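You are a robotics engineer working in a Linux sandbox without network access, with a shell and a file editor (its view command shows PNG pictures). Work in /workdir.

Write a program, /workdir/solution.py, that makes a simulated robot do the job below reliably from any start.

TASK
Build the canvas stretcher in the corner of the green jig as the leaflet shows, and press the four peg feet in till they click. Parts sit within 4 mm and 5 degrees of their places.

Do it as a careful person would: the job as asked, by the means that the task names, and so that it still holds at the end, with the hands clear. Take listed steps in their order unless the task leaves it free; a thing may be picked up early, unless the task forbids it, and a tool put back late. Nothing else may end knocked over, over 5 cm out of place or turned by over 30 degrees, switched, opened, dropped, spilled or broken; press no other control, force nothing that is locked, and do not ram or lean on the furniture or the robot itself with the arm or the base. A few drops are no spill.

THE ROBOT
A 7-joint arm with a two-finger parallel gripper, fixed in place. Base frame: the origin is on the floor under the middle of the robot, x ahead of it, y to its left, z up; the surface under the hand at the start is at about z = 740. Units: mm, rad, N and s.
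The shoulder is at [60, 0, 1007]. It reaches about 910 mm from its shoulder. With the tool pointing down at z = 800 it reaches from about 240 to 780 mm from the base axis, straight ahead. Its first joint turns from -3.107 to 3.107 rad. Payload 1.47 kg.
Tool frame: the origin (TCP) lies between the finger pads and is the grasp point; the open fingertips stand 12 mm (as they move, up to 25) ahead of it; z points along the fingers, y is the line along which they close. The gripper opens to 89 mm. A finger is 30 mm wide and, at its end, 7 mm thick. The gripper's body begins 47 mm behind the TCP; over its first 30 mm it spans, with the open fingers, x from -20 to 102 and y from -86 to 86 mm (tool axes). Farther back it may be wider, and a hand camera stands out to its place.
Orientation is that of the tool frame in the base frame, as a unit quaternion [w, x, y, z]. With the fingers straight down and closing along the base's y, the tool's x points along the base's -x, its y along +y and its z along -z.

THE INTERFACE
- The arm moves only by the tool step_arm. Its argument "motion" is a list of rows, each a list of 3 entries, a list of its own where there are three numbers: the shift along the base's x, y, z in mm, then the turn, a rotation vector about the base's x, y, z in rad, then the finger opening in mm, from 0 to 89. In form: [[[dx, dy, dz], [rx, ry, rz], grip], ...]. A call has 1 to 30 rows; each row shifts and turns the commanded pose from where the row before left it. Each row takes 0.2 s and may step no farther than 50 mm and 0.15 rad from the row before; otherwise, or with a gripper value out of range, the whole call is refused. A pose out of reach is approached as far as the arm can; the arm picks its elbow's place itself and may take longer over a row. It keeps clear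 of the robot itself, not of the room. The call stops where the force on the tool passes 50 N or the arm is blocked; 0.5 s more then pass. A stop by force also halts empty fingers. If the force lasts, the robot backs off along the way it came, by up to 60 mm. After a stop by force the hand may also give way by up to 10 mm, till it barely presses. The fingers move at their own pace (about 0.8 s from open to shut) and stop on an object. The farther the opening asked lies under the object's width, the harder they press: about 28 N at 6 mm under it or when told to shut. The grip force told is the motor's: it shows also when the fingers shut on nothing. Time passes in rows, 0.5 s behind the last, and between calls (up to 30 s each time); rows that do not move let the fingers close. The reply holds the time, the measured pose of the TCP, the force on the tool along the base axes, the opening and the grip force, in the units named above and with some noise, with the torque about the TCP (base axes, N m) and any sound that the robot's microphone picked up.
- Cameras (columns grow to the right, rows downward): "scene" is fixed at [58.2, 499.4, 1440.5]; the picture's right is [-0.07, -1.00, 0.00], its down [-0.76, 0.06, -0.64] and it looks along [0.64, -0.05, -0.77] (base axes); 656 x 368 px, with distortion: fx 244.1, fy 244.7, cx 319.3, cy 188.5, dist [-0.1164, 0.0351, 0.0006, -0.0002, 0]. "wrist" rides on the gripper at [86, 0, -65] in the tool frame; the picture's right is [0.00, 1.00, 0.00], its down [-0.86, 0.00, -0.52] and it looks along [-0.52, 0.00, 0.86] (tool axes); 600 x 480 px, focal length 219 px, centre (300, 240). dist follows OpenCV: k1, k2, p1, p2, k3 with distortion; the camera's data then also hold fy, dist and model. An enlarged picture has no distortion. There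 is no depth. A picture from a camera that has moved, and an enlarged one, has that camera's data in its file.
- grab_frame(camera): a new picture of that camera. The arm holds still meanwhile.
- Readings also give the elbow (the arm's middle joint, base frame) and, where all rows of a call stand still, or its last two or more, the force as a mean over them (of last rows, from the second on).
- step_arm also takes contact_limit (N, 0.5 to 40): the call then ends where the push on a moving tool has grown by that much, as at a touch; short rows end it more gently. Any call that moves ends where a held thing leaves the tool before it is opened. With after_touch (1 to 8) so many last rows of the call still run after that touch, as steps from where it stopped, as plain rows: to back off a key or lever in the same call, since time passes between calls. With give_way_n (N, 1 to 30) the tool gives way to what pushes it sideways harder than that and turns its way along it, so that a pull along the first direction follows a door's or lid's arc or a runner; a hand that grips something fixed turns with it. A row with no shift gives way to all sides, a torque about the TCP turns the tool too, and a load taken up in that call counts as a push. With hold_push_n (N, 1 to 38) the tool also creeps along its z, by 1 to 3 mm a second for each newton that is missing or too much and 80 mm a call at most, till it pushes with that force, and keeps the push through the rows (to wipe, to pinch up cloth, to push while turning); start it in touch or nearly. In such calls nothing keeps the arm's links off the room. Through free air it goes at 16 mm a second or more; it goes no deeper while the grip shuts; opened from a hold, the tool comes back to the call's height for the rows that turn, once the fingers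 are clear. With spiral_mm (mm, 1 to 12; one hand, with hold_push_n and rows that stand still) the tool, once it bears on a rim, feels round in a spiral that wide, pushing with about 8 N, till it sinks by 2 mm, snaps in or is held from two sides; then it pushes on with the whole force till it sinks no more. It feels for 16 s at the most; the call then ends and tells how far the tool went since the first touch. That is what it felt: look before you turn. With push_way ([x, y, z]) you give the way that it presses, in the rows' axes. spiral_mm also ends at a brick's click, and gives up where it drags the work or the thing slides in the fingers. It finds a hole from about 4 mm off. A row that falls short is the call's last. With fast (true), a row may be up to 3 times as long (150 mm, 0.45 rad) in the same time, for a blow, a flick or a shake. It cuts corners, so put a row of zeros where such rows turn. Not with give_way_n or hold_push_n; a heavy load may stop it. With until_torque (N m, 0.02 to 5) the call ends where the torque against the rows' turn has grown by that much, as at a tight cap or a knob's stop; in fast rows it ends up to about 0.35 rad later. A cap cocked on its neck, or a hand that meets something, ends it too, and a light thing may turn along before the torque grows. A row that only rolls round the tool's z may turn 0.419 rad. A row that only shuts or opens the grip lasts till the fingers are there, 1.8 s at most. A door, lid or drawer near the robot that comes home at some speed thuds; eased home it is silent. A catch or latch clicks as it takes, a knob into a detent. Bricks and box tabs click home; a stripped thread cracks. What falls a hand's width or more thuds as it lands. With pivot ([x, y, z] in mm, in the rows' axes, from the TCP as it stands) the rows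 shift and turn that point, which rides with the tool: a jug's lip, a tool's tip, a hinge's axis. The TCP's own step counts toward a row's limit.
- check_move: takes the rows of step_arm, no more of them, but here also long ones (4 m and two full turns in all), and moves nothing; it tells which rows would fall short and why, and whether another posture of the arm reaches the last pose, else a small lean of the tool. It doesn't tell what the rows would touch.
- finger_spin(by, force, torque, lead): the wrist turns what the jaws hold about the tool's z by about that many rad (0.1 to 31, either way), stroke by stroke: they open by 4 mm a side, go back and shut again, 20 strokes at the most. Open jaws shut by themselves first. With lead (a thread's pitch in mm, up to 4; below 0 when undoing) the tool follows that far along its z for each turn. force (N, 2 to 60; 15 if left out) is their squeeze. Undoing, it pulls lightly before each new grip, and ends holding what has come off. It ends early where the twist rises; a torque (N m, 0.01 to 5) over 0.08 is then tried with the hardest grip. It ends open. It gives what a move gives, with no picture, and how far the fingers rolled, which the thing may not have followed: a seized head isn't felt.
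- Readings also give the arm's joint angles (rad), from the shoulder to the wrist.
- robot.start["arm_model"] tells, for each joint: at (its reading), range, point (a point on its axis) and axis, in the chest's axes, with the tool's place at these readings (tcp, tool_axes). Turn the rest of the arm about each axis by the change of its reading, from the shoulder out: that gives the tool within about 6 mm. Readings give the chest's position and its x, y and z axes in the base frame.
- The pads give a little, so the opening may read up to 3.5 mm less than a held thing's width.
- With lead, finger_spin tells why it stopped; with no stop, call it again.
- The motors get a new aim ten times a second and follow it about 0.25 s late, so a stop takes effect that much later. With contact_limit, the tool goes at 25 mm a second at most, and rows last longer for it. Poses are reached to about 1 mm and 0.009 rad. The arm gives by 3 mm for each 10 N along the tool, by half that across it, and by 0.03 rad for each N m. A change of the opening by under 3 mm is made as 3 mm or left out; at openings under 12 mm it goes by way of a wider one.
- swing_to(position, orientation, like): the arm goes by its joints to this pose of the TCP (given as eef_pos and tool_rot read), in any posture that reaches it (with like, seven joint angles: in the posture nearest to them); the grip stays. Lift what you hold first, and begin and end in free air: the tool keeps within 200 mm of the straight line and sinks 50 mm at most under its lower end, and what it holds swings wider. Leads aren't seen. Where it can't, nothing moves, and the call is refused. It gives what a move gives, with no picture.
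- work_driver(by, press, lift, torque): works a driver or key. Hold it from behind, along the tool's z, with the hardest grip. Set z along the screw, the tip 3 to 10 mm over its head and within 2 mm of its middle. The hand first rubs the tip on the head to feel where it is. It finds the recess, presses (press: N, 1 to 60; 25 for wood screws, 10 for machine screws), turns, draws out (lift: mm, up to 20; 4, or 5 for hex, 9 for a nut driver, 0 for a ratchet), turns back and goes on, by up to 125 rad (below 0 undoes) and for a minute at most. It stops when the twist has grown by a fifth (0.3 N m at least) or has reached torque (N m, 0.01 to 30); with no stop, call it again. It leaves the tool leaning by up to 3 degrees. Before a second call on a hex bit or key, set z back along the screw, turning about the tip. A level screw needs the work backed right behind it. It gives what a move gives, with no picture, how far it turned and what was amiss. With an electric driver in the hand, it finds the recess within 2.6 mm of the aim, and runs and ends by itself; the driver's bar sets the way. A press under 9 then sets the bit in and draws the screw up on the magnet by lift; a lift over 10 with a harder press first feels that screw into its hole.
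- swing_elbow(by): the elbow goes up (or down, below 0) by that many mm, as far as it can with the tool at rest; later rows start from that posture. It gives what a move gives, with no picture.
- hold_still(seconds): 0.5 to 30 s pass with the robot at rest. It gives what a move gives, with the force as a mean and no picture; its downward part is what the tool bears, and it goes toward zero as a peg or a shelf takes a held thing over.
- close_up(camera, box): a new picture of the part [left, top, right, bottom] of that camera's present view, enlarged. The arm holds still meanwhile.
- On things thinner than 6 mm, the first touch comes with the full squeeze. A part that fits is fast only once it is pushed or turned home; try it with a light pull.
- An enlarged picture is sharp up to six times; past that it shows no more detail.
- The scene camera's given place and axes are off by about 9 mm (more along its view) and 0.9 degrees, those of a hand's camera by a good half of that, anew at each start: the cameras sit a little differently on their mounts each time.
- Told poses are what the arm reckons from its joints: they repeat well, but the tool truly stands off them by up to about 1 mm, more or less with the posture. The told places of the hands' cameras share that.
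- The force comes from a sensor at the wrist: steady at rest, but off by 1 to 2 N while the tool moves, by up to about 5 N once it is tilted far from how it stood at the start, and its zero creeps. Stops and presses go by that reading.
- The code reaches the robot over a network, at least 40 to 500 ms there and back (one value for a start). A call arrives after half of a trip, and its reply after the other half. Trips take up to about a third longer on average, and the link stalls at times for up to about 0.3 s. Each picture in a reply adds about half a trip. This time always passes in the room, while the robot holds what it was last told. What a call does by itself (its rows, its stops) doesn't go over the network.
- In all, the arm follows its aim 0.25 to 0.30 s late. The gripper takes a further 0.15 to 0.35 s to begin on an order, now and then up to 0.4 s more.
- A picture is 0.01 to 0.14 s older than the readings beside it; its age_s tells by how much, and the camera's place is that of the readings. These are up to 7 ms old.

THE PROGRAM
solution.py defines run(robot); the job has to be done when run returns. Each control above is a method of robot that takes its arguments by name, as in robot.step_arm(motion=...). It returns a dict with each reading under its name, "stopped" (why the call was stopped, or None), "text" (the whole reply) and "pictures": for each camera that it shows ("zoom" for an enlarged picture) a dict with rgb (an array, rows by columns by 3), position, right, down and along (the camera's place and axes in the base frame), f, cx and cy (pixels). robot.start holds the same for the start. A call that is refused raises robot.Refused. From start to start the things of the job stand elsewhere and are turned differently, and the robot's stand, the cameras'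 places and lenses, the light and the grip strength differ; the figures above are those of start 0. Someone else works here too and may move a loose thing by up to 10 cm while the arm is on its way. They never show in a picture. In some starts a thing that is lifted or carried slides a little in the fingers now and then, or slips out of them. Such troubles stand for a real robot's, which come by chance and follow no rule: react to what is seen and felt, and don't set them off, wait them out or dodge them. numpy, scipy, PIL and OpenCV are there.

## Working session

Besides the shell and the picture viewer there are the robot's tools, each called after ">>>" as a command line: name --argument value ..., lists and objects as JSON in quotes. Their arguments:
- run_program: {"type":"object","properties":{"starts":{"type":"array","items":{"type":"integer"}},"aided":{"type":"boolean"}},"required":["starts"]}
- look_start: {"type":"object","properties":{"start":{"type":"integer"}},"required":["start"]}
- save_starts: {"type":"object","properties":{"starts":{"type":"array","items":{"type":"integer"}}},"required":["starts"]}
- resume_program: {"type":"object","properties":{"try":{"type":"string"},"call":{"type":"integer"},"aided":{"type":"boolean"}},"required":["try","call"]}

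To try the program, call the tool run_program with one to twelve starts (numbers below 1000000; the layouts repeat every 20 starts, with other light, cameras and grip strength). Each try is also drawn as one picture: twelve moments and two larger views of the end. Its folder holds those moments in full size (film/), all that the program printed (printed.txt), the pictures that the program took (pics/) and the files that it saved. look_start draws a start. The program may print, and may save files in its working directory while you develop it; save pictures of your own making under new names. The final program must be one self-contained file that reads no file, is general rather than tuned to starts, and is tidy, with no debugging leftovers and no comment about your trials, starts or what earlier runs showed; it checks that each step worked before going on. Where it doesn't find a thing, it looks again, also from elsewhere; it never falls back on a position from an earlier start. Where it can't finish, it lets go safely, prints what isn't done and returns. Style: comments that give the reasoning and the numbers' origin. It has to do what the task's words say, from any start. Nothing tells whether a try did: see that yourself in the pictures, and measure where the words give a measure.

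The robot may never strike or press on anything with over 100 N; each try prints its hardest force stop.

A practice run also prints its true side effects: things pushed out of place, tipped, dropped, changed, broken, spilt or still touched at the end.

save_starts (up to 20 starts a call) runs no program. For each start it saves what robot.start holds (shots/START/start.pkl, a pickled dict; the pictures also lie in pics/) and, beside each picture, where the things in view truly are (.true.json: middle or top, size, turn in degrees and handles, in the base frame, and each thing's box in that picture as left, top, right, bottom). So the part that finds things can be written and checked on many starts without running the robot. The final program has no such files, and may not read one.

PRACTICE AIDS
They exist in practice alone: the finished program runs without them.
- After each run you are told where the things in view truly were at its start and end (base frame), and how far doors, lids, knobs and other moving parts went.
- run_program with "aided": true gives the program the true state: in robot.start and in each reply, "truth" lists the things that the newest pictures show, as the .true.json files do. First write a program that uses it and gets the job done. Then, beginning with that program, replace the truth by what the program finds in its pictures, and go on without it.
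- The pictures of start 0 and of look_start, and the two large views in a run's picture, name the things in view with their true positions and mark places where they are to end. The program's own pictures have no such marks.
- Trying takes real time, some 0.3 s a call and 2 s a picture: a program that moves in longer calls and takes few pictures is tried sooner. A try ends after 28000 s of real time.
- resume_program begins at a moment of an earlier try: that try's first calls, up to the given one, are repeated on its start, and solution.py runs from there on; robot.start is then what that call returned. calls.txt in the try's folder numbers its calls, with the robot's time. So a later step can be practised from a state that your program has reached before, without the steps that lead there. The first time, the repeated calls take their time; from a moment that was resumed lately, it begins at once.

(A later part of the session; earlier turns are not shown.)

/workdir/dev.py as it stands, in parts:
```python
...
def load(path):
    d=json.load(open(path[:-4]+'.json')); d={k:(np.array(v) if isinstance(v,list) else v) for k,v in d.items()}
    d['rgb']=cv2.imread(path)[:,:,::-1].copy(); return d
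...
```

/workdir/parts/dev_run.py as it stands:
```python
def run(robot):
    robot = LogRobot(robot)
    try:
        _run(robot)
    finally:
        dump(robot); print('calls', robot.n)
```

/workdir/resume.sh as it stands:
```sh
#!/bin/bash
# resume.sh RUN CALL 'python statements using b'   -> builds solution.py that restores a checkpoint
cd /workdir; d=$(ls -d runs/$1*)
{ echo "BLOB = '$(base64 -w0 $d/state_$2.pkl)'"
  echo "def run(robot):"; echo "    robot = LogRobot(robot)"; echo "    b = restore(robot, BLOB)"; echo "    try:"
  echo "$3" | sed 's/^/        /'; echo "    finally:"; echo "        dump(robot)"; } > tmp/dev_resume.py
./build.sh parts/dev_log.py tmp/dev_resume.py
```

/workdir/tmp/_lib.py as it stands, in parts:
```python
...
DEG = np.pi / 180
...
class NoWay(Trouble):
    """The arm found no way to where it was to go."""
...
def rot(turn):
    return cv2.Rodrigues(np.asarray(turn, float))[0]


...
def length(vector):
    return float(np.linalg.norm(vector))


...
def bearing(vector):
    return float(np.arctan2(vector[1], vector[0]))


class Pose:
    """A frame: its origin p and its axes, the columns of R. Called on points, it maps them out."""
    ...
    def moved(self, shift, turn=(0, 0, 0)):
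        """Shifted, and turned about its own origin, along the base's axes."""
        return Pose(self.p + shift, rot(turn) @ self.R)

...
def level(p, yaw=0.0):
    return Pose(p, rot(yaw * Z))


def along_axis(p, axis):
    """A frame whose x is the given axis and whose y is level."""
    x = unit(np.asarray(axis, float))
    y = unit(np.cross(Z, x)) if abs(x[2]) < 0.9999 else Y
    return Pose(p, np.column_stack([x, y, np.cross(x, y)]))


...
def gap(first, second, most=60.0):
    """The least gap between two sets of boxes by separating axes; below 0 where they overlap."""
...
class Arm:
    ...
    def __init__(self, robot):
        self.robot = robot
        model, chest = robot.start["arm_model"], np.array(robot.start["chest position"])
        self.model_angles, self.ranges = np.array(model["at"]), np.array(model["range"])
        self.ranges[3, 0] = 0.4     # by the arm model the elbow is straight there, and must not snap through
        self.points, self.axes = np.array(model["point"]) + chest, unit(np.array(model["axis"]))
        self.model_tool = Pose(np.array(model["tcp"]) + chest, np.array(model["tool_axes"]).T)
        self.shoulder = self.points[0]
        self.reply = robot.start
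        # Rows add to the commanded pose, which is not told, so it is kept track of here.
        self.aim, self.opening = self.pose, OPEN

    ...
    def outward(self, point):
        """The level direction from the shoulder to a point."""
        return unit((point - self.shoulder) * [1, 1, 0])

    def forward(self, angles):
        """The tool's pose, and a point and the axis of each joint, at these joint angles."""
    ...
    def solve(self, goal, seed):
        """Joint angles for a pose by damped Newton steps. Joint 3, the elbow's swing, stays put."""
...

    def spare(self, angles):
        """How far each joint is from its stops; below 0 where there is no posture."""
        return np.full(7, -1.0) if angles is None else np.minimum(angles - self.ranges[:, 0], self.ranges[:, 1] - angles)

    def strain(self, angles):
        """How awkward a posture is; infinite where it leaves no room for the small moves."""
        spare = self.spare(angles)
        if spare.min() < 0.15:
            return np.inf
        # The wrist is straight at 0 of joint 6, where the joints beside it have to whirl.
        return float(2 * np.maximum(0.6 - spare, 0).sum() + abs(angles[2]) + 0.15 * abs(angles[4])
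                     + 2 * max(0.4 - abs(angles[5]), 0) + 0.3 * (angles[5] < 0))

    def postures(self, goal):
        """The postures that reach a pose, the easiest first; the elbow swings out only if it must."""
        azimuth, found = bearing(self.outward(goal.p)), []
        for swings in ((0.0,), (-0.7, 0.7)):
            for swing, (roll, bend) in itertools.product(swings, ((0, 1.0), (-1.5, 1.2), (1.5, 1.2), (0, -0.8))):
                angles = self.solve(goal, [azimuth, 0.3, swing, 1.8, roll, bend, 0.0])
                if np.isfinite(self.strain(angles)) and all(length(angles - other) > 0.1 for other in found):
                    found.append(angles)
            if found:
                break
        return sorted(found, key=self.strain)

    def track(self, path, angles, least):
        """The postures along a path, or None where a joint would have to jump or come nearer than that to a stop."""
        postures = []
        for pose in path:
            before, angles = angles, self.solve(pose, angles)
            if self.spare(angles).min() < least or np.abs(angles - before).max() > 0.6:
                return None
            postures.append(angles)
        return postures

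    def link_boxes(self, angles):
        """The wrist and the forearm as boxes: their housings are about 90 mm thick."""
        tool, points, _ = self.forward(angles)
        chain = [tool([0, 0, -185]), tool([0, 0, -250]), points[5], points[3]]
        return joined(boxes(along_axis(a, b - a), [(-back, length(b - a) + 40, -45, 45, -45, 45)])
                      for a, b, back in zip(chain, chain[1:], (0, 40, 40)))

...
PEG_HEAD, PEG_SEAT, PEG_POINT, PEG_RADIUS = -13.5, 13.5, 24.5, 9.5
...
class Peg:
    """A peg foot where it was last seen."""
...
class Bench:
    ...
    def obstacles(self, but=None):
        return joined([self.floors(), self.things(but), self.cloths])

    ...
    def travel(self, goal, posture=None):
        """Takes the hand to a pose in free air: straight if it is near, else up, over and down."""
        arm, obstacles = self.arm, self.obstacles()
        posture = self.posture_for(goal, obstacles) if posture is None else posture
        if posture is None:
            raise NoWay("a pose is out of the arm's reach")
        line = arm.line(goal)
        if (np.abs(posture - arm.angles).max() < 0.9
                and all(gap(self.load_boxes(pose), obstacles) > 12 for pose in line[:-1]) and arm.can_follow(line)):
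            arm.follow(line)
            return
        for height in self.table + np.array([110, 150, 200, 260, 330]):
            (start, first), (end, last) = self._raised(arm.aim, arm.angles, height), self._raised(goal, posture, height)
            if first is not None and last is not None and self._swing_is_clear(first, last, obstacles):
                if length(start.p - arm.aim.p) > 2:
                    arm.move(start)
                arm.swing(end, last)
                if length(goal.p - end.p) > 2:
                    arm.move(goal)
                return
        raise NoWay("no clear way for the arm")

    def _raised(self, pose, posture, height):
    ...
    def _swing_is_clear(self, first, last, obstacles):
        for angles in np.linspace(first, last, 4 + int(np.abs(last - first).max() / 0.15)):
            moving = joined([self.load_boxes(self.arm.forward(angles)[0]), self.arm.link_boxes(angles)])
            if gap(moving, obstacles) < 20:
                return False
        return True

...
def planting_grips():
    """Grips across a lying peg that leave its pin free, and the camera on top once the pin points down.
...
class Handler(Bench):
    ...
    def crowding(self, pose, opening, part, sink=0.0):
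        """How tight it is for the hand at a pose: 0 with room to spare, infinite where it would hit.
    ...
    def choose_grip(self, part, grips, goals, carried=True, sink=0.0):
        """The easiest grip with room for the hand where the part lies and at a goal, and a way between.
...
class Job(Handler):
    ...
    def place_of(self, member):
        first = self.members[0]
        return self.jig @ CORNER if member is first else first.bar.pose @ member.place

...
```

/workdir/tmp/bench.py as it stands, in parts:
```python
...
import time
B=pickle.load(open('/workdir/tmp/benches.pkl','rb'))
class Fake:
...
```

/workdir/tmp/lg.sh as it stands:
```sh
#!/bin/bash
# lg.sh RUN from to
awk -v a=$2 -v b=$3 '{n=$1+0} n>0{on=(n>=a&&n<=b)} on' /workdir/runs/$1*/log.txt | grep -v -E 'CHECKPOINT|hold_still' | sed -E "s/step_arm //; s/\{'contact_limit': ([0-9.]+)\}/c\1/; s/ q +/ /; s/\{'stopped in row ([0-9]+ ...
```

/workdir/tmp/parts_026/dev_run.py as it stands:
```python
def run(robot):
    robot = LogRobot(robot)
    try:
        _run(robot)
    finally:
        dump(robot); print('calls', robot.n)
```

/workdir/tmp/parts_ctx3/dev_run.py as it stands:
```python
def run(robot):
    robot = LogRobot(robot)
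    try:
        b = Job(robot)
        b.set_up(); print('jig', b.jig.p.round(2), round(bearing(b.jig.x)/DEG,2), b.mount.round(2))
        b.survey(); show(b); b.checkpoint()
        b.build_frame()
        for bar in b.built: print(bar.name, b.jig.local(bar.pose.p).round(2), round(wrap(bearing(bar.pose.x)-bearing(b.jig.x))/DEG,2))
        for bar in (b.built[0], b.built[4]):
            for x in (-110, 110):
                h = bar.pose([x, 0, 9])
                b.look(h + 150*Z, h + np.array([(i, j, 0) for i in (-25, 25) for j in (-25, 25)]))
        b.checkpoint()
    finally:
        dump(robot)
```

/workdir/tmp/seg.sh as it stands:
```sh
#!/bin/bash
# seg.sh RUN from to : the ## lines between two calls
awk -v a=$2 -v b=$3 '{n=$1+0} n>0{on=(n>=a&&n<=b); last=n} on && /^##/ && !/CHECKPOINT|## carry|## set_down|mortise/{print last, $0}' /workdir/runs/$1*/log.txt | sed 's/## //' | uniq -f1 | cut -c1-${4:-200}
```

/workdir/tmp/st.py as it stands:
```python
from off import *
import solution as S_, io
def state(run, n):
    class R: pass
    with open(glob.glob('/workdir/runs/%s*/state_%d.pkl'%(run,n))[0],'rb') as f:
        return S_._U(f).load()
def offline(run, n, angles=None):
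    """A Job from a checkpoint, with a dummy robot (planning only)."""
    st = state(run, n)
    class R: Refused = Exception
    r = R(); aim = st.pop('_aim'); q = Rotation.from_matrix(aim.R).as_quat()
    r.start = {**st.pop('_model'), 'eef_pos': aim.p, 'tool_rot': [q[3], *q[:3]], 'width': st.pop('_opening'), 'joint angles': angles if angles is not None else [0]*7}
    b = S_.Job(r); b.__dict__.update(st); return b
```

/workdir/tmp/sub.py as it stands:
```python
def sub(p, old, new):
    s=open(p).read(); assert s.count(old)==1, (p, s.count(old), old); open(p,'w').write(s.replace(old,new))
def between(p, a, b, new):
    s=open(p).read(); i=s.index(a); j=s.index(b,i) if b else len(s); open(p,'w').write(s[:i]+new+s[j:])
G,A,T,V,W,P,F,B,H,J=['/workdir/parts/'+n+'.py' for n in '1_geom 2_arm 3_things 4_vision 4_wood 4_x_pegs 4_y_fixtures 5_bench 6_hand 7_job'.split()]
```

```bash
cd /workdir && cat > tmp/t36.py <<'E'
from st import *
S=S_
b=offline('027_start36',358)
foot=b.feet[0]
peg=min(b.loose,key=lambda p:length(p.pose.p-b.jig([307.0, 144.2, -10.2])))
pin_down = [b.jig.R @ rot(angle * DEG * Z) @ rot(np.pi / 2 * Y) for angle in range(0, 360, 30)]
goals = [S.Pose(foot.hole + (PEG_POINT + 1) * Z, R) for R in pin_down]
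for sl in (-0.045,-0.03):
  peg.pose=S.along_axis(b.jig([307.0, 144.2, -10.2]), b.jig.R@S.rot(67*DEG*Z)@X+[0,0,sl])
  for g in S.planting_grips()[::3]:
    pose=peg.pose@g.hold
    print('lean',np.degrees(np.arccos(-pose.z[2])).round(), pose.p.round(1), b.crowding(pose,g.opening,peg))
    for q in b.arm.postures(pose):
        print('   ',q.round(2), round(b.arm.strain(q),2), S.gap(b.arm.link_boxes(q),b.obstacles(peg)))
        P=[q]
        for dz in range(12,100,12):
            P.append(b.arm.solve(pose.moved(dz*Z),P[-1]))
            if P[-1] is None: break
        print(np.array([p for p in P if p is not None])[:,4:].round(2).T)
  print(b.choose_grip(peg,S.planting_grips(),goals,sink=9.))
E
./py tmp/t36.py
```

```text
lean 19.0 [628.7 284.1 770.9] 0.0
    [-0.17  0.81  0.7   1.79 -1.03  0.53 -2.38] 0.85 60.0
[[-1.03 -0.98 -0.93 -0.89 -0.84 -0.8  -0.75 -0.71 -0.67]
 [ 0.53  0.54  0.54  0.55  0.56  0.57  0.58  0.6   0.61]
 [-2.38 -2.41 -2.44 -2.47 -2.5  -2.53 -2.56 -2.59 -2.62]]
    [ 1.11  0.82 -0.7   1.8   0.95  0.49  2.61] 1.16 60.0
[[0.95 0.9  0.85 0.81 0.76 0.71 0.67 0.62 0.58]
 [0.49 0.5  0.5  0.51 0.52 0.54 0.55 0.56 0.58]
 [2.61 2.64 2.67 2.7  2.73 2.76 2.79 2.82 2.85]]
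    [ 0.21  1.14  0.7   1.01  2.28 -0.9   0.55] 1.34 60.0
[[ 2.28  2.3   2.31  2.33  2.35  2.36  2.38  2.39  2.4 ]
 [-0.9  -0.92 -0.94 -0.96 -0.98 -1.01 -1.03 -1.06 -1.09]
 [ 0.55  0.53  0.51  0.5   0.48  0.47  0.45  0.43  0.42]]
    [ 0.74  1.14 -0.7   0.99 -2.35 -0.88 -0.32] 1.36 60.0
[[-2.35 -2.37 -2.39 -2.4  -2.42 -2.43 -2.45 -2.46 -2.47]
 [-0.88 -0.9  -0.92 -0.94 -0.97 -0.99 -1.02 -1.04 -1.07]
 [-0.32 -0.3  -0.29 -0.28 -0.26 -0.25 -0.24 -0.22 -0.21]]
lean 23.0 [627.2 283.5 771.2] 0.0
    [-0.19  0.8   0.7   1.83 -1.18  0.46 -2.25] 0.88 60.0
[[-1.18 -1.12 -1.07 -1.02 -0.96 -0.91 -0.86 -0.81 -0.75]
 [ 0.46  0.46  0.46  0.47  0.47  0.48  0.49  0.5   0.51]
 [-2.25 -2.29 -2.32 -2.36 -2.39 -2.43 -2.47 -2.51 -2.54]]
    [ 1.14  0.81 -0.7   1.84  1.09  0.4   2.5 ] 0.95 60.0
[[1.09 1.03 0.98 0.92 0.86 0.8  0.74 0.69 0.64]
 [0.4  0.41 0.41 0.41 0.42 0.43 0.44 0.45 0.47]
 [2.5  2.53 2.57 2.61 2.65 2.69 2.73 2.77 2.8 ]]
    [ 0.17  1.04  0.7   1.22  2.18 -0.77  0.7 ] 1.33 60.0
[[ 2.18  2.21  2.23  2.26  2.28  2.31  2.33  2.35  2.37]
 [-0.77 -0.79 -0.8  -0.82 -0.84 -0.86 -0.89 -0.91 -0.93]
 [ 0.7   0.67  0.65  0.63  0.61  0.59  0.56  0.54  0.52]]
    [ 0.79  1.04 -0.7   1.2  -2.29 -0.74 -0.44] 1.34 60.0
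[[-2.29 -2.31 -2.34 -2.36 -2.38 -2.4  -2.42 -2.44 -2.46]
 [-0.74 -0.76 -0.78 -0.8  -0.82 -0.84 -0.86 -0.89 -0.91]
 [-0.44 -0.42 -0.4  -0.38 -0.36 -0.34 -0.32 -0.3  -0.29]]
lean 15.0 [630.2 284.7 770.5] 0.0
    [-0.14  0.83  0.7   1.73 -0.91  0.62 -2.49] 0.9 60.0
[[-0.91 -0.87 -0.83 -0.79 -0.75 -0.72 -0.68 -0.65 -0.61]
 [ 0.62  0.63  0.64  0.65  0.66  0.67  0.69  0.7   0.72]
 [-2.49 -2.51 -2.53 -2.56 -2.58 -2.61 -2.63 -2.65 -2.67]]
    [ 1.08  0.83 -0.7   1.74  0.85  0.59  2.7 ] 1.31 60.0
[[0.85 0.81 0.77 0.73 0.69 0.65 0.62 0.58 0.55]
 [0.59 0.6  0.61 0.62 0.63 0.65 0.66 0.68 0.7 ]
 [2.7  2.72 2.74 2.77 2.79 2.82 2.84 2.86 2.88]]
    [ 0.29  1.28  0.7   0.69  2.35 -1.07  0.38] 2.0 60.0
[[ 2.35  2.36  2.37  2.38  2.39  2.4 ]
 [-1.07 -1.1  -1.12 -1.15 -1.18 -1.22]
 [ 0.38  0.37  0.36  0.34  0.33  0.3 ]]
    [ 0.65  1.28 -0.7   0.67 -2.4  -1.07 -0.18] 2.03 60.0
[[-2.4  -2.41 -2.42 -2.43 -2.44 -2.45]
 [-1.07 -1.09 -1.11 -1.14 -1.17 -1.22]
 [-0.18 -0.17 -0.16 -0.15 -0.13 -0.11]]
lean 28.0 [625.4 282.8 771.4] 0.0
    [ 0.41  0.63  0.    1.99 -0.48  0.03 -2.64] 1.17 60.0
[[-0.48 -0.39 -0.33 -0.28 -0.24 -0.21 -0.19 -0.17 -0.16]
 [ 0.03  0.05  0.07  0.1   0.12  0.15  0.17  0.2   0.23]
 [-2.64 -2.72 -2.77 -2.81 -2.84 -2.87 -2.89 -2.91 -2.92]]
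(<solution.Grip object at 0x7f666fcb40f0>, array([-0.19323666,  0.80430565,  0.7       ,  1.83276153, -1.17552367,
        0.45773178, -2.25492837]), <solution.Pose object at 0x7f666fd49b00>)
lean 20.0 [628.4 284.  770.9] 0.0
    [-0.17  0.81  0.7   1.8  -1.06  0.51 -2.36] 0.86 60.0
[[-1.06 -1.01 -0.96 -0.91 -0.87 -0.82 -0.77 -0.73 -0.69]
 [ 0.51  0.52  0.52  0.53  0.54  0.55  0.56  0.57  0.59]
 [-2.36 -2.39 -2.42 -2.45 -2.48 -2.51 -2.54 -2.57 -2.6 ]]
    [ 1.12  0.82 -0.7   1.81  0.98  0.47  2.59] 1.12 60.0
[[0.98 0.93 0.88 0.83 0.78 0.73 0.68 0.64 0.59]
 [0.47 0.48 0.48 0.49 0.5  0.51 0.52 0.54 0.56]
 [2.59 2.62 2.65 2.69 2.72 2.75 2.78 2.81 2.84]]
    [ 0.2   1.12  0.7   1.06  2.26 -0.87  0.58] 1.34 60.0
[[ 2.26  2.28  2.3   2.32  2.34  2.35  2.37  2.38  2.4 ]
 [-0.87 -0.89 -0.91 -0.93 -0.95 -0.97 -1.   -1.02 -1.05]
 [ 0.58  0.56  0.54  0.53  0.51  0.49  0.47  0.46  0.44]]
    [ 0.75  1.12 -0.7   1.04 -2.34 -0.85 -0.34] 1.35 60.0
[[-2.34 -2.36 -2.38 -2.4  -2.41 -2.43 -2.44 -2.46 -2.47]
 [-0.85 -0.87 -0.89 -0.91 -0.93 -0.96 -0.98 -1.01 -1.04]
 [-0.34 -0.33 -0.31 -0.3  -0.28 -0.27 -0.26 -0.24 -0.23]]
lean 24.0 [626.9 283.4 771.1] 0.0
    [ 0.45  0.63  0.    1.95 -0.19  0.15 -2.89] 1.41 60.0
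[[-0.19 -0.17 -0.15 -0.14 -0.13 -0.12 -0.11 -0.1  -0.1 ]
 [ 0.15  0.17  0.19  0.22  0.24  0.27  0.3   0.32  0.35]
 [-2.89 -2.91 -2.92 -2.94 -2.95 -2.96 -2.97 -2.97 -2.98]]
lean 16.0 [629.9 284.6 770.4] 0.0
    [-0.15  0.83  0.7   1.74 -0.93  0.6  -2.47] 0.86 60.0
[[-0.93 -0.89 -0.85 -0.81 -0.77 -0.73 -0.69 -0.66 -0.62]
 [ 0.6   0.61  0.61  0.62  0.64  0.65  0.66  0.68  0.7 ]
 [-2.47 -2.49 -2.52 -2.54 -2.57 -2.59 -2.62 -2.64 -2.66]]
    [ 1.09  0.83 -0.7   1.75  0.87  0.57  2.68] 1.28 60.0
[[0.87 0.83 0.79 0.74 0.7  0.67 0.63 0.59 0.56]
 [0.57 0.58 0.59 0.6  0.61 0.62 0.64 0.66 0.67]
 [2.68 2.7  2.73 2.76 2.78 2.81 2.83 2.85 2.87]]
    [ 0.27  1.24  0.7   0.78  2.33 -1.03  0.42] 1.8 60.0
[[ 2.33  2.35  2.36  2.37  2.38  2.39  2.4   2.41]
 [-1.03 -1.05 -1.07 -1.1  -1.12 -1.15 -1.19 -1.23]
 [ 0.42  0.41  0.4   0.39  0.37  0.35  0.34  0.3 ]]
    [ 0.68  1.24 -0.7   0.77 -2.39 -1.01 -0.22] 1.81 60.0
[[-2.39 -2.4  -2.42 -2.43 -2.44 -2.45 -2.45 -2.46]
 [-1.01 -1.04 -1.06 -1.09 -1.11 -1.14 -1.18 -1.23]
 [-0.22 -0.21 -0.2  -0.19 -0.17 -0.16 -0.14 -0.11]]
lean 29.0 [625.1 282.6 771.3] 0.0
    [ 0.4   0.63  0.    1.99 -0.59  0.02 -2.54] 1.03 60.0
[[-0.59 -0.48 -0.41 -0.33 -0.29 -0.25 -0.22 -0.19 -0.17]
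 [ 0.02  0.03  0.05  0.07  0.1   0.12  0.15  0.17  0.2 ]
 [-2.54 -2.64 -2.7  -2.77 -2.81 -2.84 -2.87 -2.89 -2.91]]
(<solution.Grip object at 0x7f6655667b60>, array([ 0.40065796,  0.63031114,  0.        ,  1.98553607, -0.58686263,
        0.01609923, -2.5410499 ]), <solution.Pose object at 0x7f666fd49b00>)
```

```bash
cd /workdir && tmp/seg.sh 027_start33 495 999 200 | grep -E "check_frame|slide|press" ; echo; tmp/seg.sh 027_start35 340 560 200 | grep -E "check_frame|slide|press"; echo;  tmp/seg.sh 027_start34 225 400 200 | grep -E "check_frame|slide|press"
```

```text
496 press near left peg
511 check_frame *-0.1,-0.1,-1.2,-0.7 | *0.1,-1.2,0.3,0.3 | *0.0,0.8,1.1,1.1 | *0.2,-0.9,1.1,1.1 | *-1.1,-1.1,-0.3,0.5  jig [385.1 399.1] -45.08 
511 press True 
542 press near right peg
559 check_frame *-0.1,-0.1,-1.0,-0.7 | *0.1,-1.3,0.3,0.3 | 0.5,-1.5,0.9,0.9 | *0.2,-1.2,1.0,1.0 | -1.5,-1.5,-0.3,-0.6  jig [385.4 399.1] -45.06 
559 press True 
560 slide right short bar
575 check_frame *0.2,0.2,-0.5,-0.6 | -0.4,-1.6,0.2,0.2 | *0.6,-0.4,0.6,0.6 | *-0.5,-0.3,0.7,0.7 | *-0.8,-0.8,-0.3,-0.3  jig [385.2 399.6] -45.08 
575 slide bias 0.04 0.37 
576 slide left short bar
590 check_frame *0.2,0.2,-0.4,-0.5 | -1.0,-0.2,0.6,0.6 | *0.2,0.9,0.6,0.6 | *-0.4,0.1,0.6,0.6 | *0.4,0.4,-0.4,-0.1  jig [385.1 399.6] -45.10 
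590 slide bias 0.09 0.35 
591 slide left short bar
605 check_frame *0.3,0.3,-0.4,-0.6 | *-0.5,-0.1,1.6,1.7 | *0.1,0.8,0.6,0.6 | *-0.5,-0.1,0.7,0.7 | *0.3,0.3,-0.3,-0.1  jig [385.4 399.5] -45.08 
605 slide bias -0.15 0.18 

344 check_frame *-0.6,-0.6,-0.3,-0.3 | *-0.2,0.9,-0.9,-0.9 | *0.2,0.7,-0.5,-0.5 | *-0.3,0.2,-0.1,-0.1 | -3.0,-3.0,-43.3,-42.3  jig [420.2 436. ] -45.03 
345 slide second long bar
364 check_frame *-0.6,-0.6,-0.3,-0.3 | *-0.0,0.1,-0.8,-0.8 | *0.1,0.8,-0.5,-0.5 | *-0.4,0.1,-0.1,-0.1 | *-0.2,-0.2,0.3,0.4  jig [420.2 436. ] -45.03 
364 slide bias -0.15 -0.03 
397 press far left peg
413 check_frame *-0.1,-0.1,-0.5,-1.8 | *-0.6,-1.4,0.7,0.7 | *-0.1,-0.8,-0.3,-0.3 | *-0.4,-1.3,0.8,0.8 | -1.6,-1.6,-1.0,0.3  jig [420.1 436.1] -45.04 
413 press True 
414 slide second long bar
430 check_frame *-0.1,-0.1,-0.4,-0.5 | *-0.5,-0.3,-0.6,-0.6 | *-0.1,0.2,-0.4,-0.4 | *-0.4,0.2,0.1,0.1 | *0.2,0.2,0.4,0.5  jig [420.4 436.2] -45.02 
430 slide bias -0.62 -0.20 
486 press far right peg
506 check_frame *1.6,1.6,-1.1,-0.5 | -1.1,-1.7,-0.6,-0.6 | *-0.1,-1.0,0.3,0.3 | *-0.4,-1.2,0.4,0.4 | *-1.0,-1.0,0.3,0.5  jig [420.1 435.8] -45.01 
506 press True 
507 slide left short bar
522 check_frame *1.6,1.6,-1.1,-0.5 | *-0.1,-0.2,-1.3,-1.3 | *-0.2,-0.4,0.3,0.3 | *-0.5,-0.5,0.4,0.4 | *-0.2,-0.2,0.3,0.5  jig [420. 436.] -45.01 
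522 slide bias 1.22 0.09 
554 press near left peg

229 check_frame *1.0,1.0,-0.3,-0.4 | *-0.6,-0.4,-0.3,-0.3 | *0.7,0.8,0.0,0.0  jig [455.2 -40.2] -89.96 
229 slide bias -0.39 0.01 
255 check_frame *1.0,1.0,-0.3,-0.4 | *-0.6,-0.4,-0.3,-0.3 | *0.7,0.8,-0.0,-0.0 | 2.3,2.1,-21.6,-21.6  jig [454.8 -40.8] -89.94 
256 slide cross brace
270 check_frame *1.1,1.1,-0.3,-0.4 | *-0.6,-0.3,-0.3,-0.3 | *0.7,0.8,-0.0,-0.0 | 1.6,3.4,-21.7,-21.6  jig [455.2 -40.4] -90.00 
270 slide bias -0.42 -0.35 
271 slide cross brace
288 check_frame *1.0,1.0,-0.3,-0.4 | *-0.6,-0.4,-0.3,-0.3 | *0.7,0.8,-0.1,-0.1 | 0.3,-1.3,0.1,0.1  jig [455.  -40.7] -89.98 
288 slide bias -0.48 -0.03 
289 slide cross brace
303 check_frame *0.1,0.1,-0.3,-0.4 | *0.2,0.6,-0.3,-0.3 | 1.6,1.8,0.1,0.1 | -0.3,1.2,0.2,0.2  jig [455.2 -40.5] -89.97 
303 slide bias -0.60 -0.21 
304 slide right short bar
319 check_frame *0.0,0.0,-0.3,-0.4 | *0.2,0.6,-0.4,-0.4 | -0.1,-1.2,-0.1,-0.1 | -0.2,1.1,0.2,0.2  jig [454.6 -40.6] -89.97 
319 slide bias -0.35 0.17 
320 slide right short bar
334 check_frame *0.0,0.0,-0.3,-0.4 | *0.2,0.6,-0.3,-0.3 | *0.1,0.4,-0.2,-0.2 | -0.3,1.1,0.2,0.2  jig [455.6 -40.7] -89.94 
334 slide bias -0.54 -0.07 
335 slide cross brace
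350 check_frame *0.2,0.2,-0.3,-0.4 | *0.0,0.5,-0.4,-0.4 | *-0.1,0.3,-0.1,-0.1 | *0.6,-0.8,0.2,0.2  jig [454.8 -40.7] -89.98 
350 slide bias -0.80 -0.01 
374 check_frame *0.2,0.2,-0.3,-0.4 | *-0.0,0.5,-0.5,-0.5 | *-0.1,0.3,-0.2,-0.2 | *0.5,-0.8,0.1,0.1 | -4.0,-4.0,-43.0,-43.3  jig [455.1 -40.8] -89.93 
375 slide second long bar
394 check_frame *0.2,0.2,-0.3,-0.4 | *-0.0,0.1,-0.4,-0.4 | *0.1,0.0,-0.2,-0.2 | *0.4,0.1,0.2,0.2 | *-0.1,-0.1,0.6,0.6  jig [454.8 -40.6] -89.91 
394 slide bias 0.41 -0.11 
```

```bash
cd /workdir; python3 -c "
import json,glob
f=sorted(glob.glob('shots/0/pics/*.true.json'))[0]
d=json.load(open(f)); print(d.keys()); print(json.dumps(d)[:1500])"
```

```text
dict_keys(['time_s', 'things'])
{"time_s": 0.0, "things": [{"name": "long bar", "centre": [172.0, 597.0, 755.0], "size": [254.0, 34.0, 18.0], "yaw": -131.0, "tilt": 0, "foot_top_z": [746.0, 764.0], "box": [238, 291, 320, 369]}, {"name": "long bar", "centre": [271.0, 517.0, 755.0], "size": [254.0, 34.0, 18.0], "yaw": -131.0, "tilt": 0, "foot_top_z": [746.0, 764.0], "box": [269, 257, 349, 323]}, {"name": "cross brace", "centre": [207.0, 541.0, 755.0], "size": [157.0, 24.0, 18.0], "yaw": -131.0, "tilt": 0, "foot_top_z": [746.0, 764.0], "box": [274, 291, 326, 335]}, {"name": "short bar", "centre": [582.0, 209.0, 755.0], "size": [203.0, 34.0, 18.0], "yaw": -135.0, "tilt": 0, "foot_top_z": [746.0, 764.0], "box": [364, 178, 416, 213]}, {"name": "short bar", "centre": [553.0, 92.0, 755.0], "size": [203.0, 34.0, 18.0], "yaw": -128.0, "tilt": 0, "foot_top_z": [746.0, 764.0], "box": [395, 184, 451, 215]}, {"name": "peg foot", "centre": [559.0, -9.0, 749.0], "size": [19.0, 19.0, 38.0], "yaw": 0.0, "tilt": 91, "foot_top_z": [739.0, 759.0], "box": [443, 191, 451, 201]}, {"name": "peg foot", "centre": [654.0,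 60.0, 755.0], "size": [19.0, 19.0, 38.0], "yaw": 54.0, "tilt": 91, "foot_top_z": [745.0, 765.0], "box": [417, 173, 427, 180]}, {"name": "peg foot", "centre": [716.0, 296.0, 749.0], "size": [19.0, 19.0, 38.0], "yaw": -76.0, "tilt": 91, "foot_top_z": [739.0, 759.0], "box": [355, 167, 364, 172]}, {"name": "peg foot", "centre": [771.0, 242.0, 749.0], "size": [19.0, 19.0, 38.0], "yaw": -43.0, "tilt": 91, "foot_top_z": [73
```

```bash
cd /workdir && cp -r parts tmp/parts_027 && cat > tmp/e1.py <<'E'
import sys; sys.path.insert(0,'/workdir/tmp')
from sub import *
sub(A, '''        self.ranges[3, 0] = 0.4     # by the arm model the elbow is straight there, and must not snap through
''', '')
between(A, '    def spare(self, angles):', '    def track(', '''    def spare(self, angles):
        """How far each joint is from its stops; below 0 where there is no posture.

        By the arm model the elbow is straight at 0.4 rad of joint 4, and the wrist at 0 of joint 6.
        These count as stops: there is no telling which way the arm would come out of them.
        """
        if angles is None:
            return np.full(7, -1.0)
        spare = np.minimum(angles - self.ranges[:, 0], self.ranges[:, 1] - angles)
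        spare[[3, 5]] = np.minimum(spare[[3, 5]], [angles[3] - 0.4, abs(angles[5])])
        return spare

    def strain(self, angles):
        """How awkward a posture is; infinite where it leaves no room for the small moves."""
        spare = self.spare(angles)
        if spare.min() < 0.15:
            return np.inf
        ease = np.array([0.6, 0.6, 0.6, 0.6, 0.6, 0.45, 0.6])
        return float(2 * np.maximum(ease - spare, 0).sum() + abs(angles[2]) + 0.15 * abs(angles[4]) + 0.3 * (angles[5] < 0))

    def postures(self, goal):
        """The postures that reach a pose, the easiest first; the elbow swings out only where that may be easier."""
        azimuth, found = bearing(self.outward(goal.p)), []
        for swing, (roll, bend) in itertools.product((0.0, -0.7, 0.7), ((0, 1.0), (-1.5, 1.2), (1.5, 1.2), (0, -0.8))):
            if all(self.strain(angles) > abs(swing) + 0.2 for angles in found) or not swing:
                angles = self.solve(goal, [azimuth, 0.3, swing, 1.8, roll, bend, 0.0])
                if np.isfinite(self.strain(angles)) and all(length(angles - other) > 0.1 for other in found):
                    found.append(angles)
        return sorted(found, key=self.strain)

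''')
sub(B, '''        raise NoWay("no clear way for the arm")
''', '''        # With a joint near its stop the hand cannot rise straight, but the shoulder alone can lift it.
        lifted = arm.angles - 0.25 * np.eye(7)[1]
        higher = arm.forward(lifted)[0]
        if not (arm.aim.p[2] + 30 < higher.p[2] < self.table + 400 and self._swing_is_clear(arm.angles, lifted, obstacles)):
            raise NoWay("no clear way for the arm")
        arm.swing(higher, lifted)
        self.travel(goal, posture)
''')
E
python3 tmp/e1.py && ./build.sh parts/dev_log.py parts/dev_run.py
cat > tmp/plans.py <<'E'
"""Planning regression: for each checkpoint where a part gets fetched, plan for all loose parts of that name."""
from st import *
import time, re
S=S_
for run in sys.argv[1:]:
  for d in sorted(glob.glob('/workdir/runs/%s*'%run)):
    name=os.path.basename(d); log=open(d+'/log.txt').read()
    out=[]; t0=time.process_time()
    for n,what in re.findall(r'## CHECKPOINT (\d+) *\n## (bring|plant)',log):
        b=offline(name,int(n))
        if what=='bring':
            m=next(m for m in b.members if not m.home)
            berth=b.place_of(m).moved(b.jig.R@m.berth); goals=[berth] if m.kind is S.LONG else [berth,berth@S.level([0,0,0],np.pi)]
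            parts=[p for p in b.loose if p.name==m.kind.name]; gr=S.bar_grips; sink=0
        else:
            foot=next(f for f in b.feet if not f.home)
            goals=[S.Pose(foot.hole+(PEG_POINT+1)*Z,b.jig.R@rot(a*DEG*Z)@rot(np.pi/2*Y)) for a in range(0,360,30)]
            parts=[p for p in b.loose if p.name==S.Peg.name]; gr=lambda _:S.planting_grips(); sink=9.
        p=min(parts,key=lambda p:length(p.pose.p-b.jig.p))
        r=b.choose_grip(p,gr(p),goals,sink=sink)
        out.append('%s%s:%s'%(what[0],n,'-' if not r else '%.1f/%.1f%s'%(r[0].cost,b.arm.strain(r[1]),'e' if r[1][2] else '')))
    print(name[4:],'%.0fs'%(time.process_time()-t0),' '.join(out),flush=True)
E
(./py tmp/plans.py 026 027 > tmp/plans_new.txt 2>&1; cat tmp/plans_new.txt)
```

```text
start25 4s b53:0.0/0.0 b102:0.0/0.0 b174:0.0/0.0 b246:0.0/0.0 b319:0.0/0.0 p424:0.0/0.0 p469:0.0/0.9e p516:- p540:0.0/0.0 p587:0.0/0.7
start26 7s b53:0.0/0.0 b102:2.4/0.0 b160:0.0/0.0 b233:0.0/0.2 b270:0.0/0.2 b330:0.0/0.1 p374:- p399:0.0/0.0 p441:- p466:0.0/0.0 p511:0.4/1.3e p555:0.0/0.1
start27 4s b55:0.0/0.0 b99:0.0/0.0 b157:0.0/0.0 b193:0.0/0.1 b267:0.0/0.0 b325:0.0/0.0 p383:0.0/0.0 p428:- p451:0.0/0.0 p506:- p548:-
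start28 10s b53:0.0/0.0 b97:0.0/0.0 b169:0.0/0.0 b227:0.0/0.0 b286:0.0/0.0 p332:- p372:0.0/0.1 p417:0.0/1.2e p464:- p512:- p544:- p568:0.4/1.2e p606:-
start29 8s b58:0.0/0.2 b119:0.0/0.0 b149:1.0/0.0 b206:0.0/0.0 b278:0.5/0.0 b352:0.8/0.0 p406:0.4/0.0 p450:0.0/0.1 p502:0.0/0.1 p552:0.0/0.1
start30 11s b58:0.0/0.0 b103:0.0/0.0 b176:0.0/0.0 b247:0.0/0.0 b306:0.0/0.0 p349:0.0/0.0 p389:0.0/0.0 p436:- p460:0.7/0.3 p504:- p530:0.0/0.1 p574:- p597:0.9/0.5 p620:0.9/0.5 p643:0.9/0.5 p710:0.0/0.0
start31 14s b53:0.0/0.0 b112:0.0/0.0 b185:0.6/0.0 b242:0.0/0.0 b301:0.8/0.1 p344:- p389:- p415:0.7/0.5 p458:0.2/0.2 p507:0.0/0.0 p545:0.0/0.0
start32 5s b53:0.0/0.0 b97:0.0/0.0 b154:0.0/0.0 b210:0.0/0.0 b247:0.0/0.0 b306:0.0/0.0 p358:- p383:0.0/0.0 p430:- p454:0.0/0.0 p502:0.0/0.4 p544:0.0/0.4
start33 5s b55:0.0/0.0 b99:0.0/0.0 b155:0.0/0.0 b226:0.0/0.1 b285:0.0/0.0 p330:- p355:0.0/0.1 p400:- p424:0.0/0.1 p467:0.0/0.0 p512:0.0/0.5
start34 4s b56:0.0/0.0 b116:0.0/0.0 b173:0.0/0.0 b230:0.0/0.2 b351:0.0/0.0 p395:0.0/0.9e p437:- p482:- p528:0.0/0.5 p570:0.0/0.0
start35 6s b55:0.0/0.0 b100:0.8/0.1 b158:0.0/0.0 b247:0.0/0.2 b321:0.0/0.1 p365:- p431:- p455:0.0/0.4 p523:- p571:0.5/0.9e
start36 10s b55:0.0/0.1 b100:0.0/0.1 b188:0.0/0.2 b245:0.0/0.0 b304:0.0/0.0 p358:0.2/1.1e p399:- p437:0.2/1.2e p484:- p507:0.0/0.1 p546:- p570:0.0/0.0 p610:- p638:0.0/0.1 p677:0.0/0.1 p722:0.0/0.1
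```

```bash
cd /workdir && cp solution.py tmp/sol_new.py && cat tmp/parts_027/[1-9]_*.py parts/dev_log.py parts/dev_run.py > solution.py && ./py tmp/plans.py 026 027 | sed -E 's/ b[0-9]+:[0-9./]+//g'; cp tmp/sol_new.py solution.py
```

```text
start25 4s p424:0.0/0.0 p469:0.0/0.8 p516:- p540:0.0/0.0 p587:0.0/0.6
start26 6s p374:- p399:0.0/0.0 p441:- p466:0.0/0.0 p511:0.4/1.2e p555:0.0/0.1
start27 4s p383:0.0/0.0 p428:- p451:0.0/0.0 p506:- p548:-
start28 12s p332:- p372:0.0/0.1 p417:0.2/1.0 p464:- p512:- p544:- p568:0.7/1.2 p606:-
start29 6s p406:0.4/0.0 p450:0.0/0.1 p502:0.0/0.1 p552:0.0/0.1
start30 9s p349:0.0/0.0 p389:0.0/0.0 p436:- p460:0.7/0.2 p504:- p530:0.0/0.1 p574:- p597:0.9/0.5 p620:0.9/0.5 p643:0.9/0.5 p710:0.0/0.0
start31 8s p344:- p389:- p415:0.4/0.4 p458:0.0/0.2 p507:0.0/0.0 p545:0.0/0.0
start32 4s p358:- p383:0.0/0.0 p430:- p454:0.0/0.0 p502:0.0/0.4 p544:0.0/0.3
start33 4s p330:- p355:0.0/0.1 p400:- p424:0.0/0.1 p467:0.0/0.0 p512:0.0/0.5
start34 3s p395:0.0/0.9e p437:- p482:- p528:0.0/0.5 p570:0.0/0.0
start35 7s p365:- p431:- p455:0.0/0.4 p523:- p571:-
start36 12s p358:0.2/1.2 p399:- p437:0.5/0.9e p484:- p507:0.0/0.1 p546:- p570:0.0/0.0 p610:- p638:0.0/0.1 p677:0.0/0.1 p722:0.0/0.1
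```

```bash
cd /workdir && ./resume.sh 027_start36 751 'b.work()
print(b.undone())'
```

```text
(no output)
```

>>> resume_program --try "027_start36" --call 751

```text
start 36: the program ran to its end; ended at 1339 s after 51 calls; force stops 0; side effects: none; picture: runs/029_start36/film.png
truly, at the start (base frame, mm): long bar middle [40.0, 668.0, 755.0], turned -134.0 degrees; long bar middle [135.0, 581.0, 755.0], turned -134.0 degrees; cross brace middle [72.0, 609.0, 755.0], turned -134.0 degrees; short bar middle [385.0, 181.0, 755.0], turned 49.0 degrees; short bar middle [465.0, 153.0, 755.0], turned -126.0 degrees; peg foot middle [564.0, 51.0, 749.0], turned -94.0 degrees; peg foot middle [476.0, 41.0, 749.0], turned 91.0 degrees; peg foot middle [639.0, 287.0, 749.0], turned -158.0 degrees; peg foot middle [662.0, 202.0, 754.0], turned -96.0 degrees; short bar board middle [520.0, 194.0, 749.0], turned -45.0 degrees
truly, at the end (base frame, mm): long bar middle [266.0, 357.0, 769.0], turned 135.0 degrees; long bar middle [386.0, 477.0, 769.0], turned -45.0 degrees; cross brace middle [326.0, 417.0, 769.0], turned 45.0 degrees; short bar middle [248.0, 495.0, 769.0], turned 45.0 degrees; short bar middle [404.0, 340.0, 769.0], turned 45.0 degrees; peg foot middle [188.0, 435.0, 785.0], turned -175.0 degrees; peg foot middle [464.0, 399.0, 785.0], turned 175.0 degrees; peg foot middle [308.0, 554.0, 785.0], turned -174.0 degrees; peg foot middle [344.0, 279.0, 785.0], turned 62.0 degrees; corner jig middle [315.0, 400.0, 754.0], turned -45.0 degrees; stretcher leaflet middle [544.0, 563.0, 873.0], turned -46.0 degrees; short bar board middle [527.0, 197.0, 749.0], turned -47.0 degrees; long bar board middle [86.0, 623.0, 743.0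], turned -44.0 degrees
[]
```

```bash
cd /workdir && tmp/lg.sh 029_start36 751 760 260 | cut -c1-200; tmp/seg.sh 029_start36 0 999 200
```

```text
752 n1 d[0. 0. 0.] g33 -> [357.6, 265.8, 843.8] F [0.5, -0.9, 0.2] w 32.0 [0.286,0.955,-0.091,1.649,-2.206,-1.524,0.426] 
753 n1 d[0. 0. 0.] g89 -> [357.6, 265.8, 843.8] F [0.3, -0.7, 0.1] w 88.9 [0.286,0.955,-0.091,1.649,-2.206,-1.524,0.426] 
754 swing_to -> [385.6, 274.0, 939.3] F [0.2, -0.6, 0.2] w 88.9 [0.290,0.702,-0.096,1.651,-2.206,-1.524,0.426] 
755 swing_to -> [585.5, 215.5, 1000.6] F [0.3, -0.6, 0.2] w 88.9 [0.300,0.384,0.031,1.435,0.145,1.398,-2.056] 
756 close_up 'box': [50, 34, 435, 342]}
758 n10 d[ -51.4 -182.4 -21.5] w1.22 g89 -> [534.7, 32.8, 979.9] F [0.5, -0.3, 0.3] w 88.9 [0.030,-0.082,-0.173,2.192,0.653,0.990,-1.684] 
759 close_up 'box': [40, 0, 524, 387]}
760 swing_to -> [331.7, 301.0, 989.0] F [0.3, -0.6, 0.0] w 88.9 [0.815,-0.475,0.019,2.545,0.019,0.726,-0.017] 
769 survey  
771 check_frame *-0.1,-0.1,-0.4,-0.5 | -0.2,-1.6,-0.6,-0.6 | *-0.4,-0.4,-0.4,-0.4 | *0.1,-1.2,-0.0,-0.0 | *-1.0,-1.0,-0.0,0.3  jig [314.9 401.4] -44.97 
772 slide left short bar
787 check_frame *0.3,0.3,-0.5,-0.4 | *-0.1,-0.5,-1.1,-1.1 | *-0.3,-0.7,-0.4,-0.4 | *-0.6,-0.8,-0.0,-0.0 | *-0.3,-0.3,0.1,0.3  jig [314.8 401. ] -44.93 
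787 slide bias 0.88 0.25 
788 press near right peg
801 check_frame *0.4,0.4,-0.4,-0.4 | *-0.2,-0.8,-1.1,-1.1 | *-0.6,-0.9,-0.4,-0.4 | *-0.7,-1.2,-0.1,-0.1 | *-0.1,-0.1,-0.1,-0.2  jig [314.7 401. ] -44.93 
801 press True 
```

```bash
cd /workdir && ./build.sh parts/dev_log.py parts/dev_run.py
```

```text
(no output)
```

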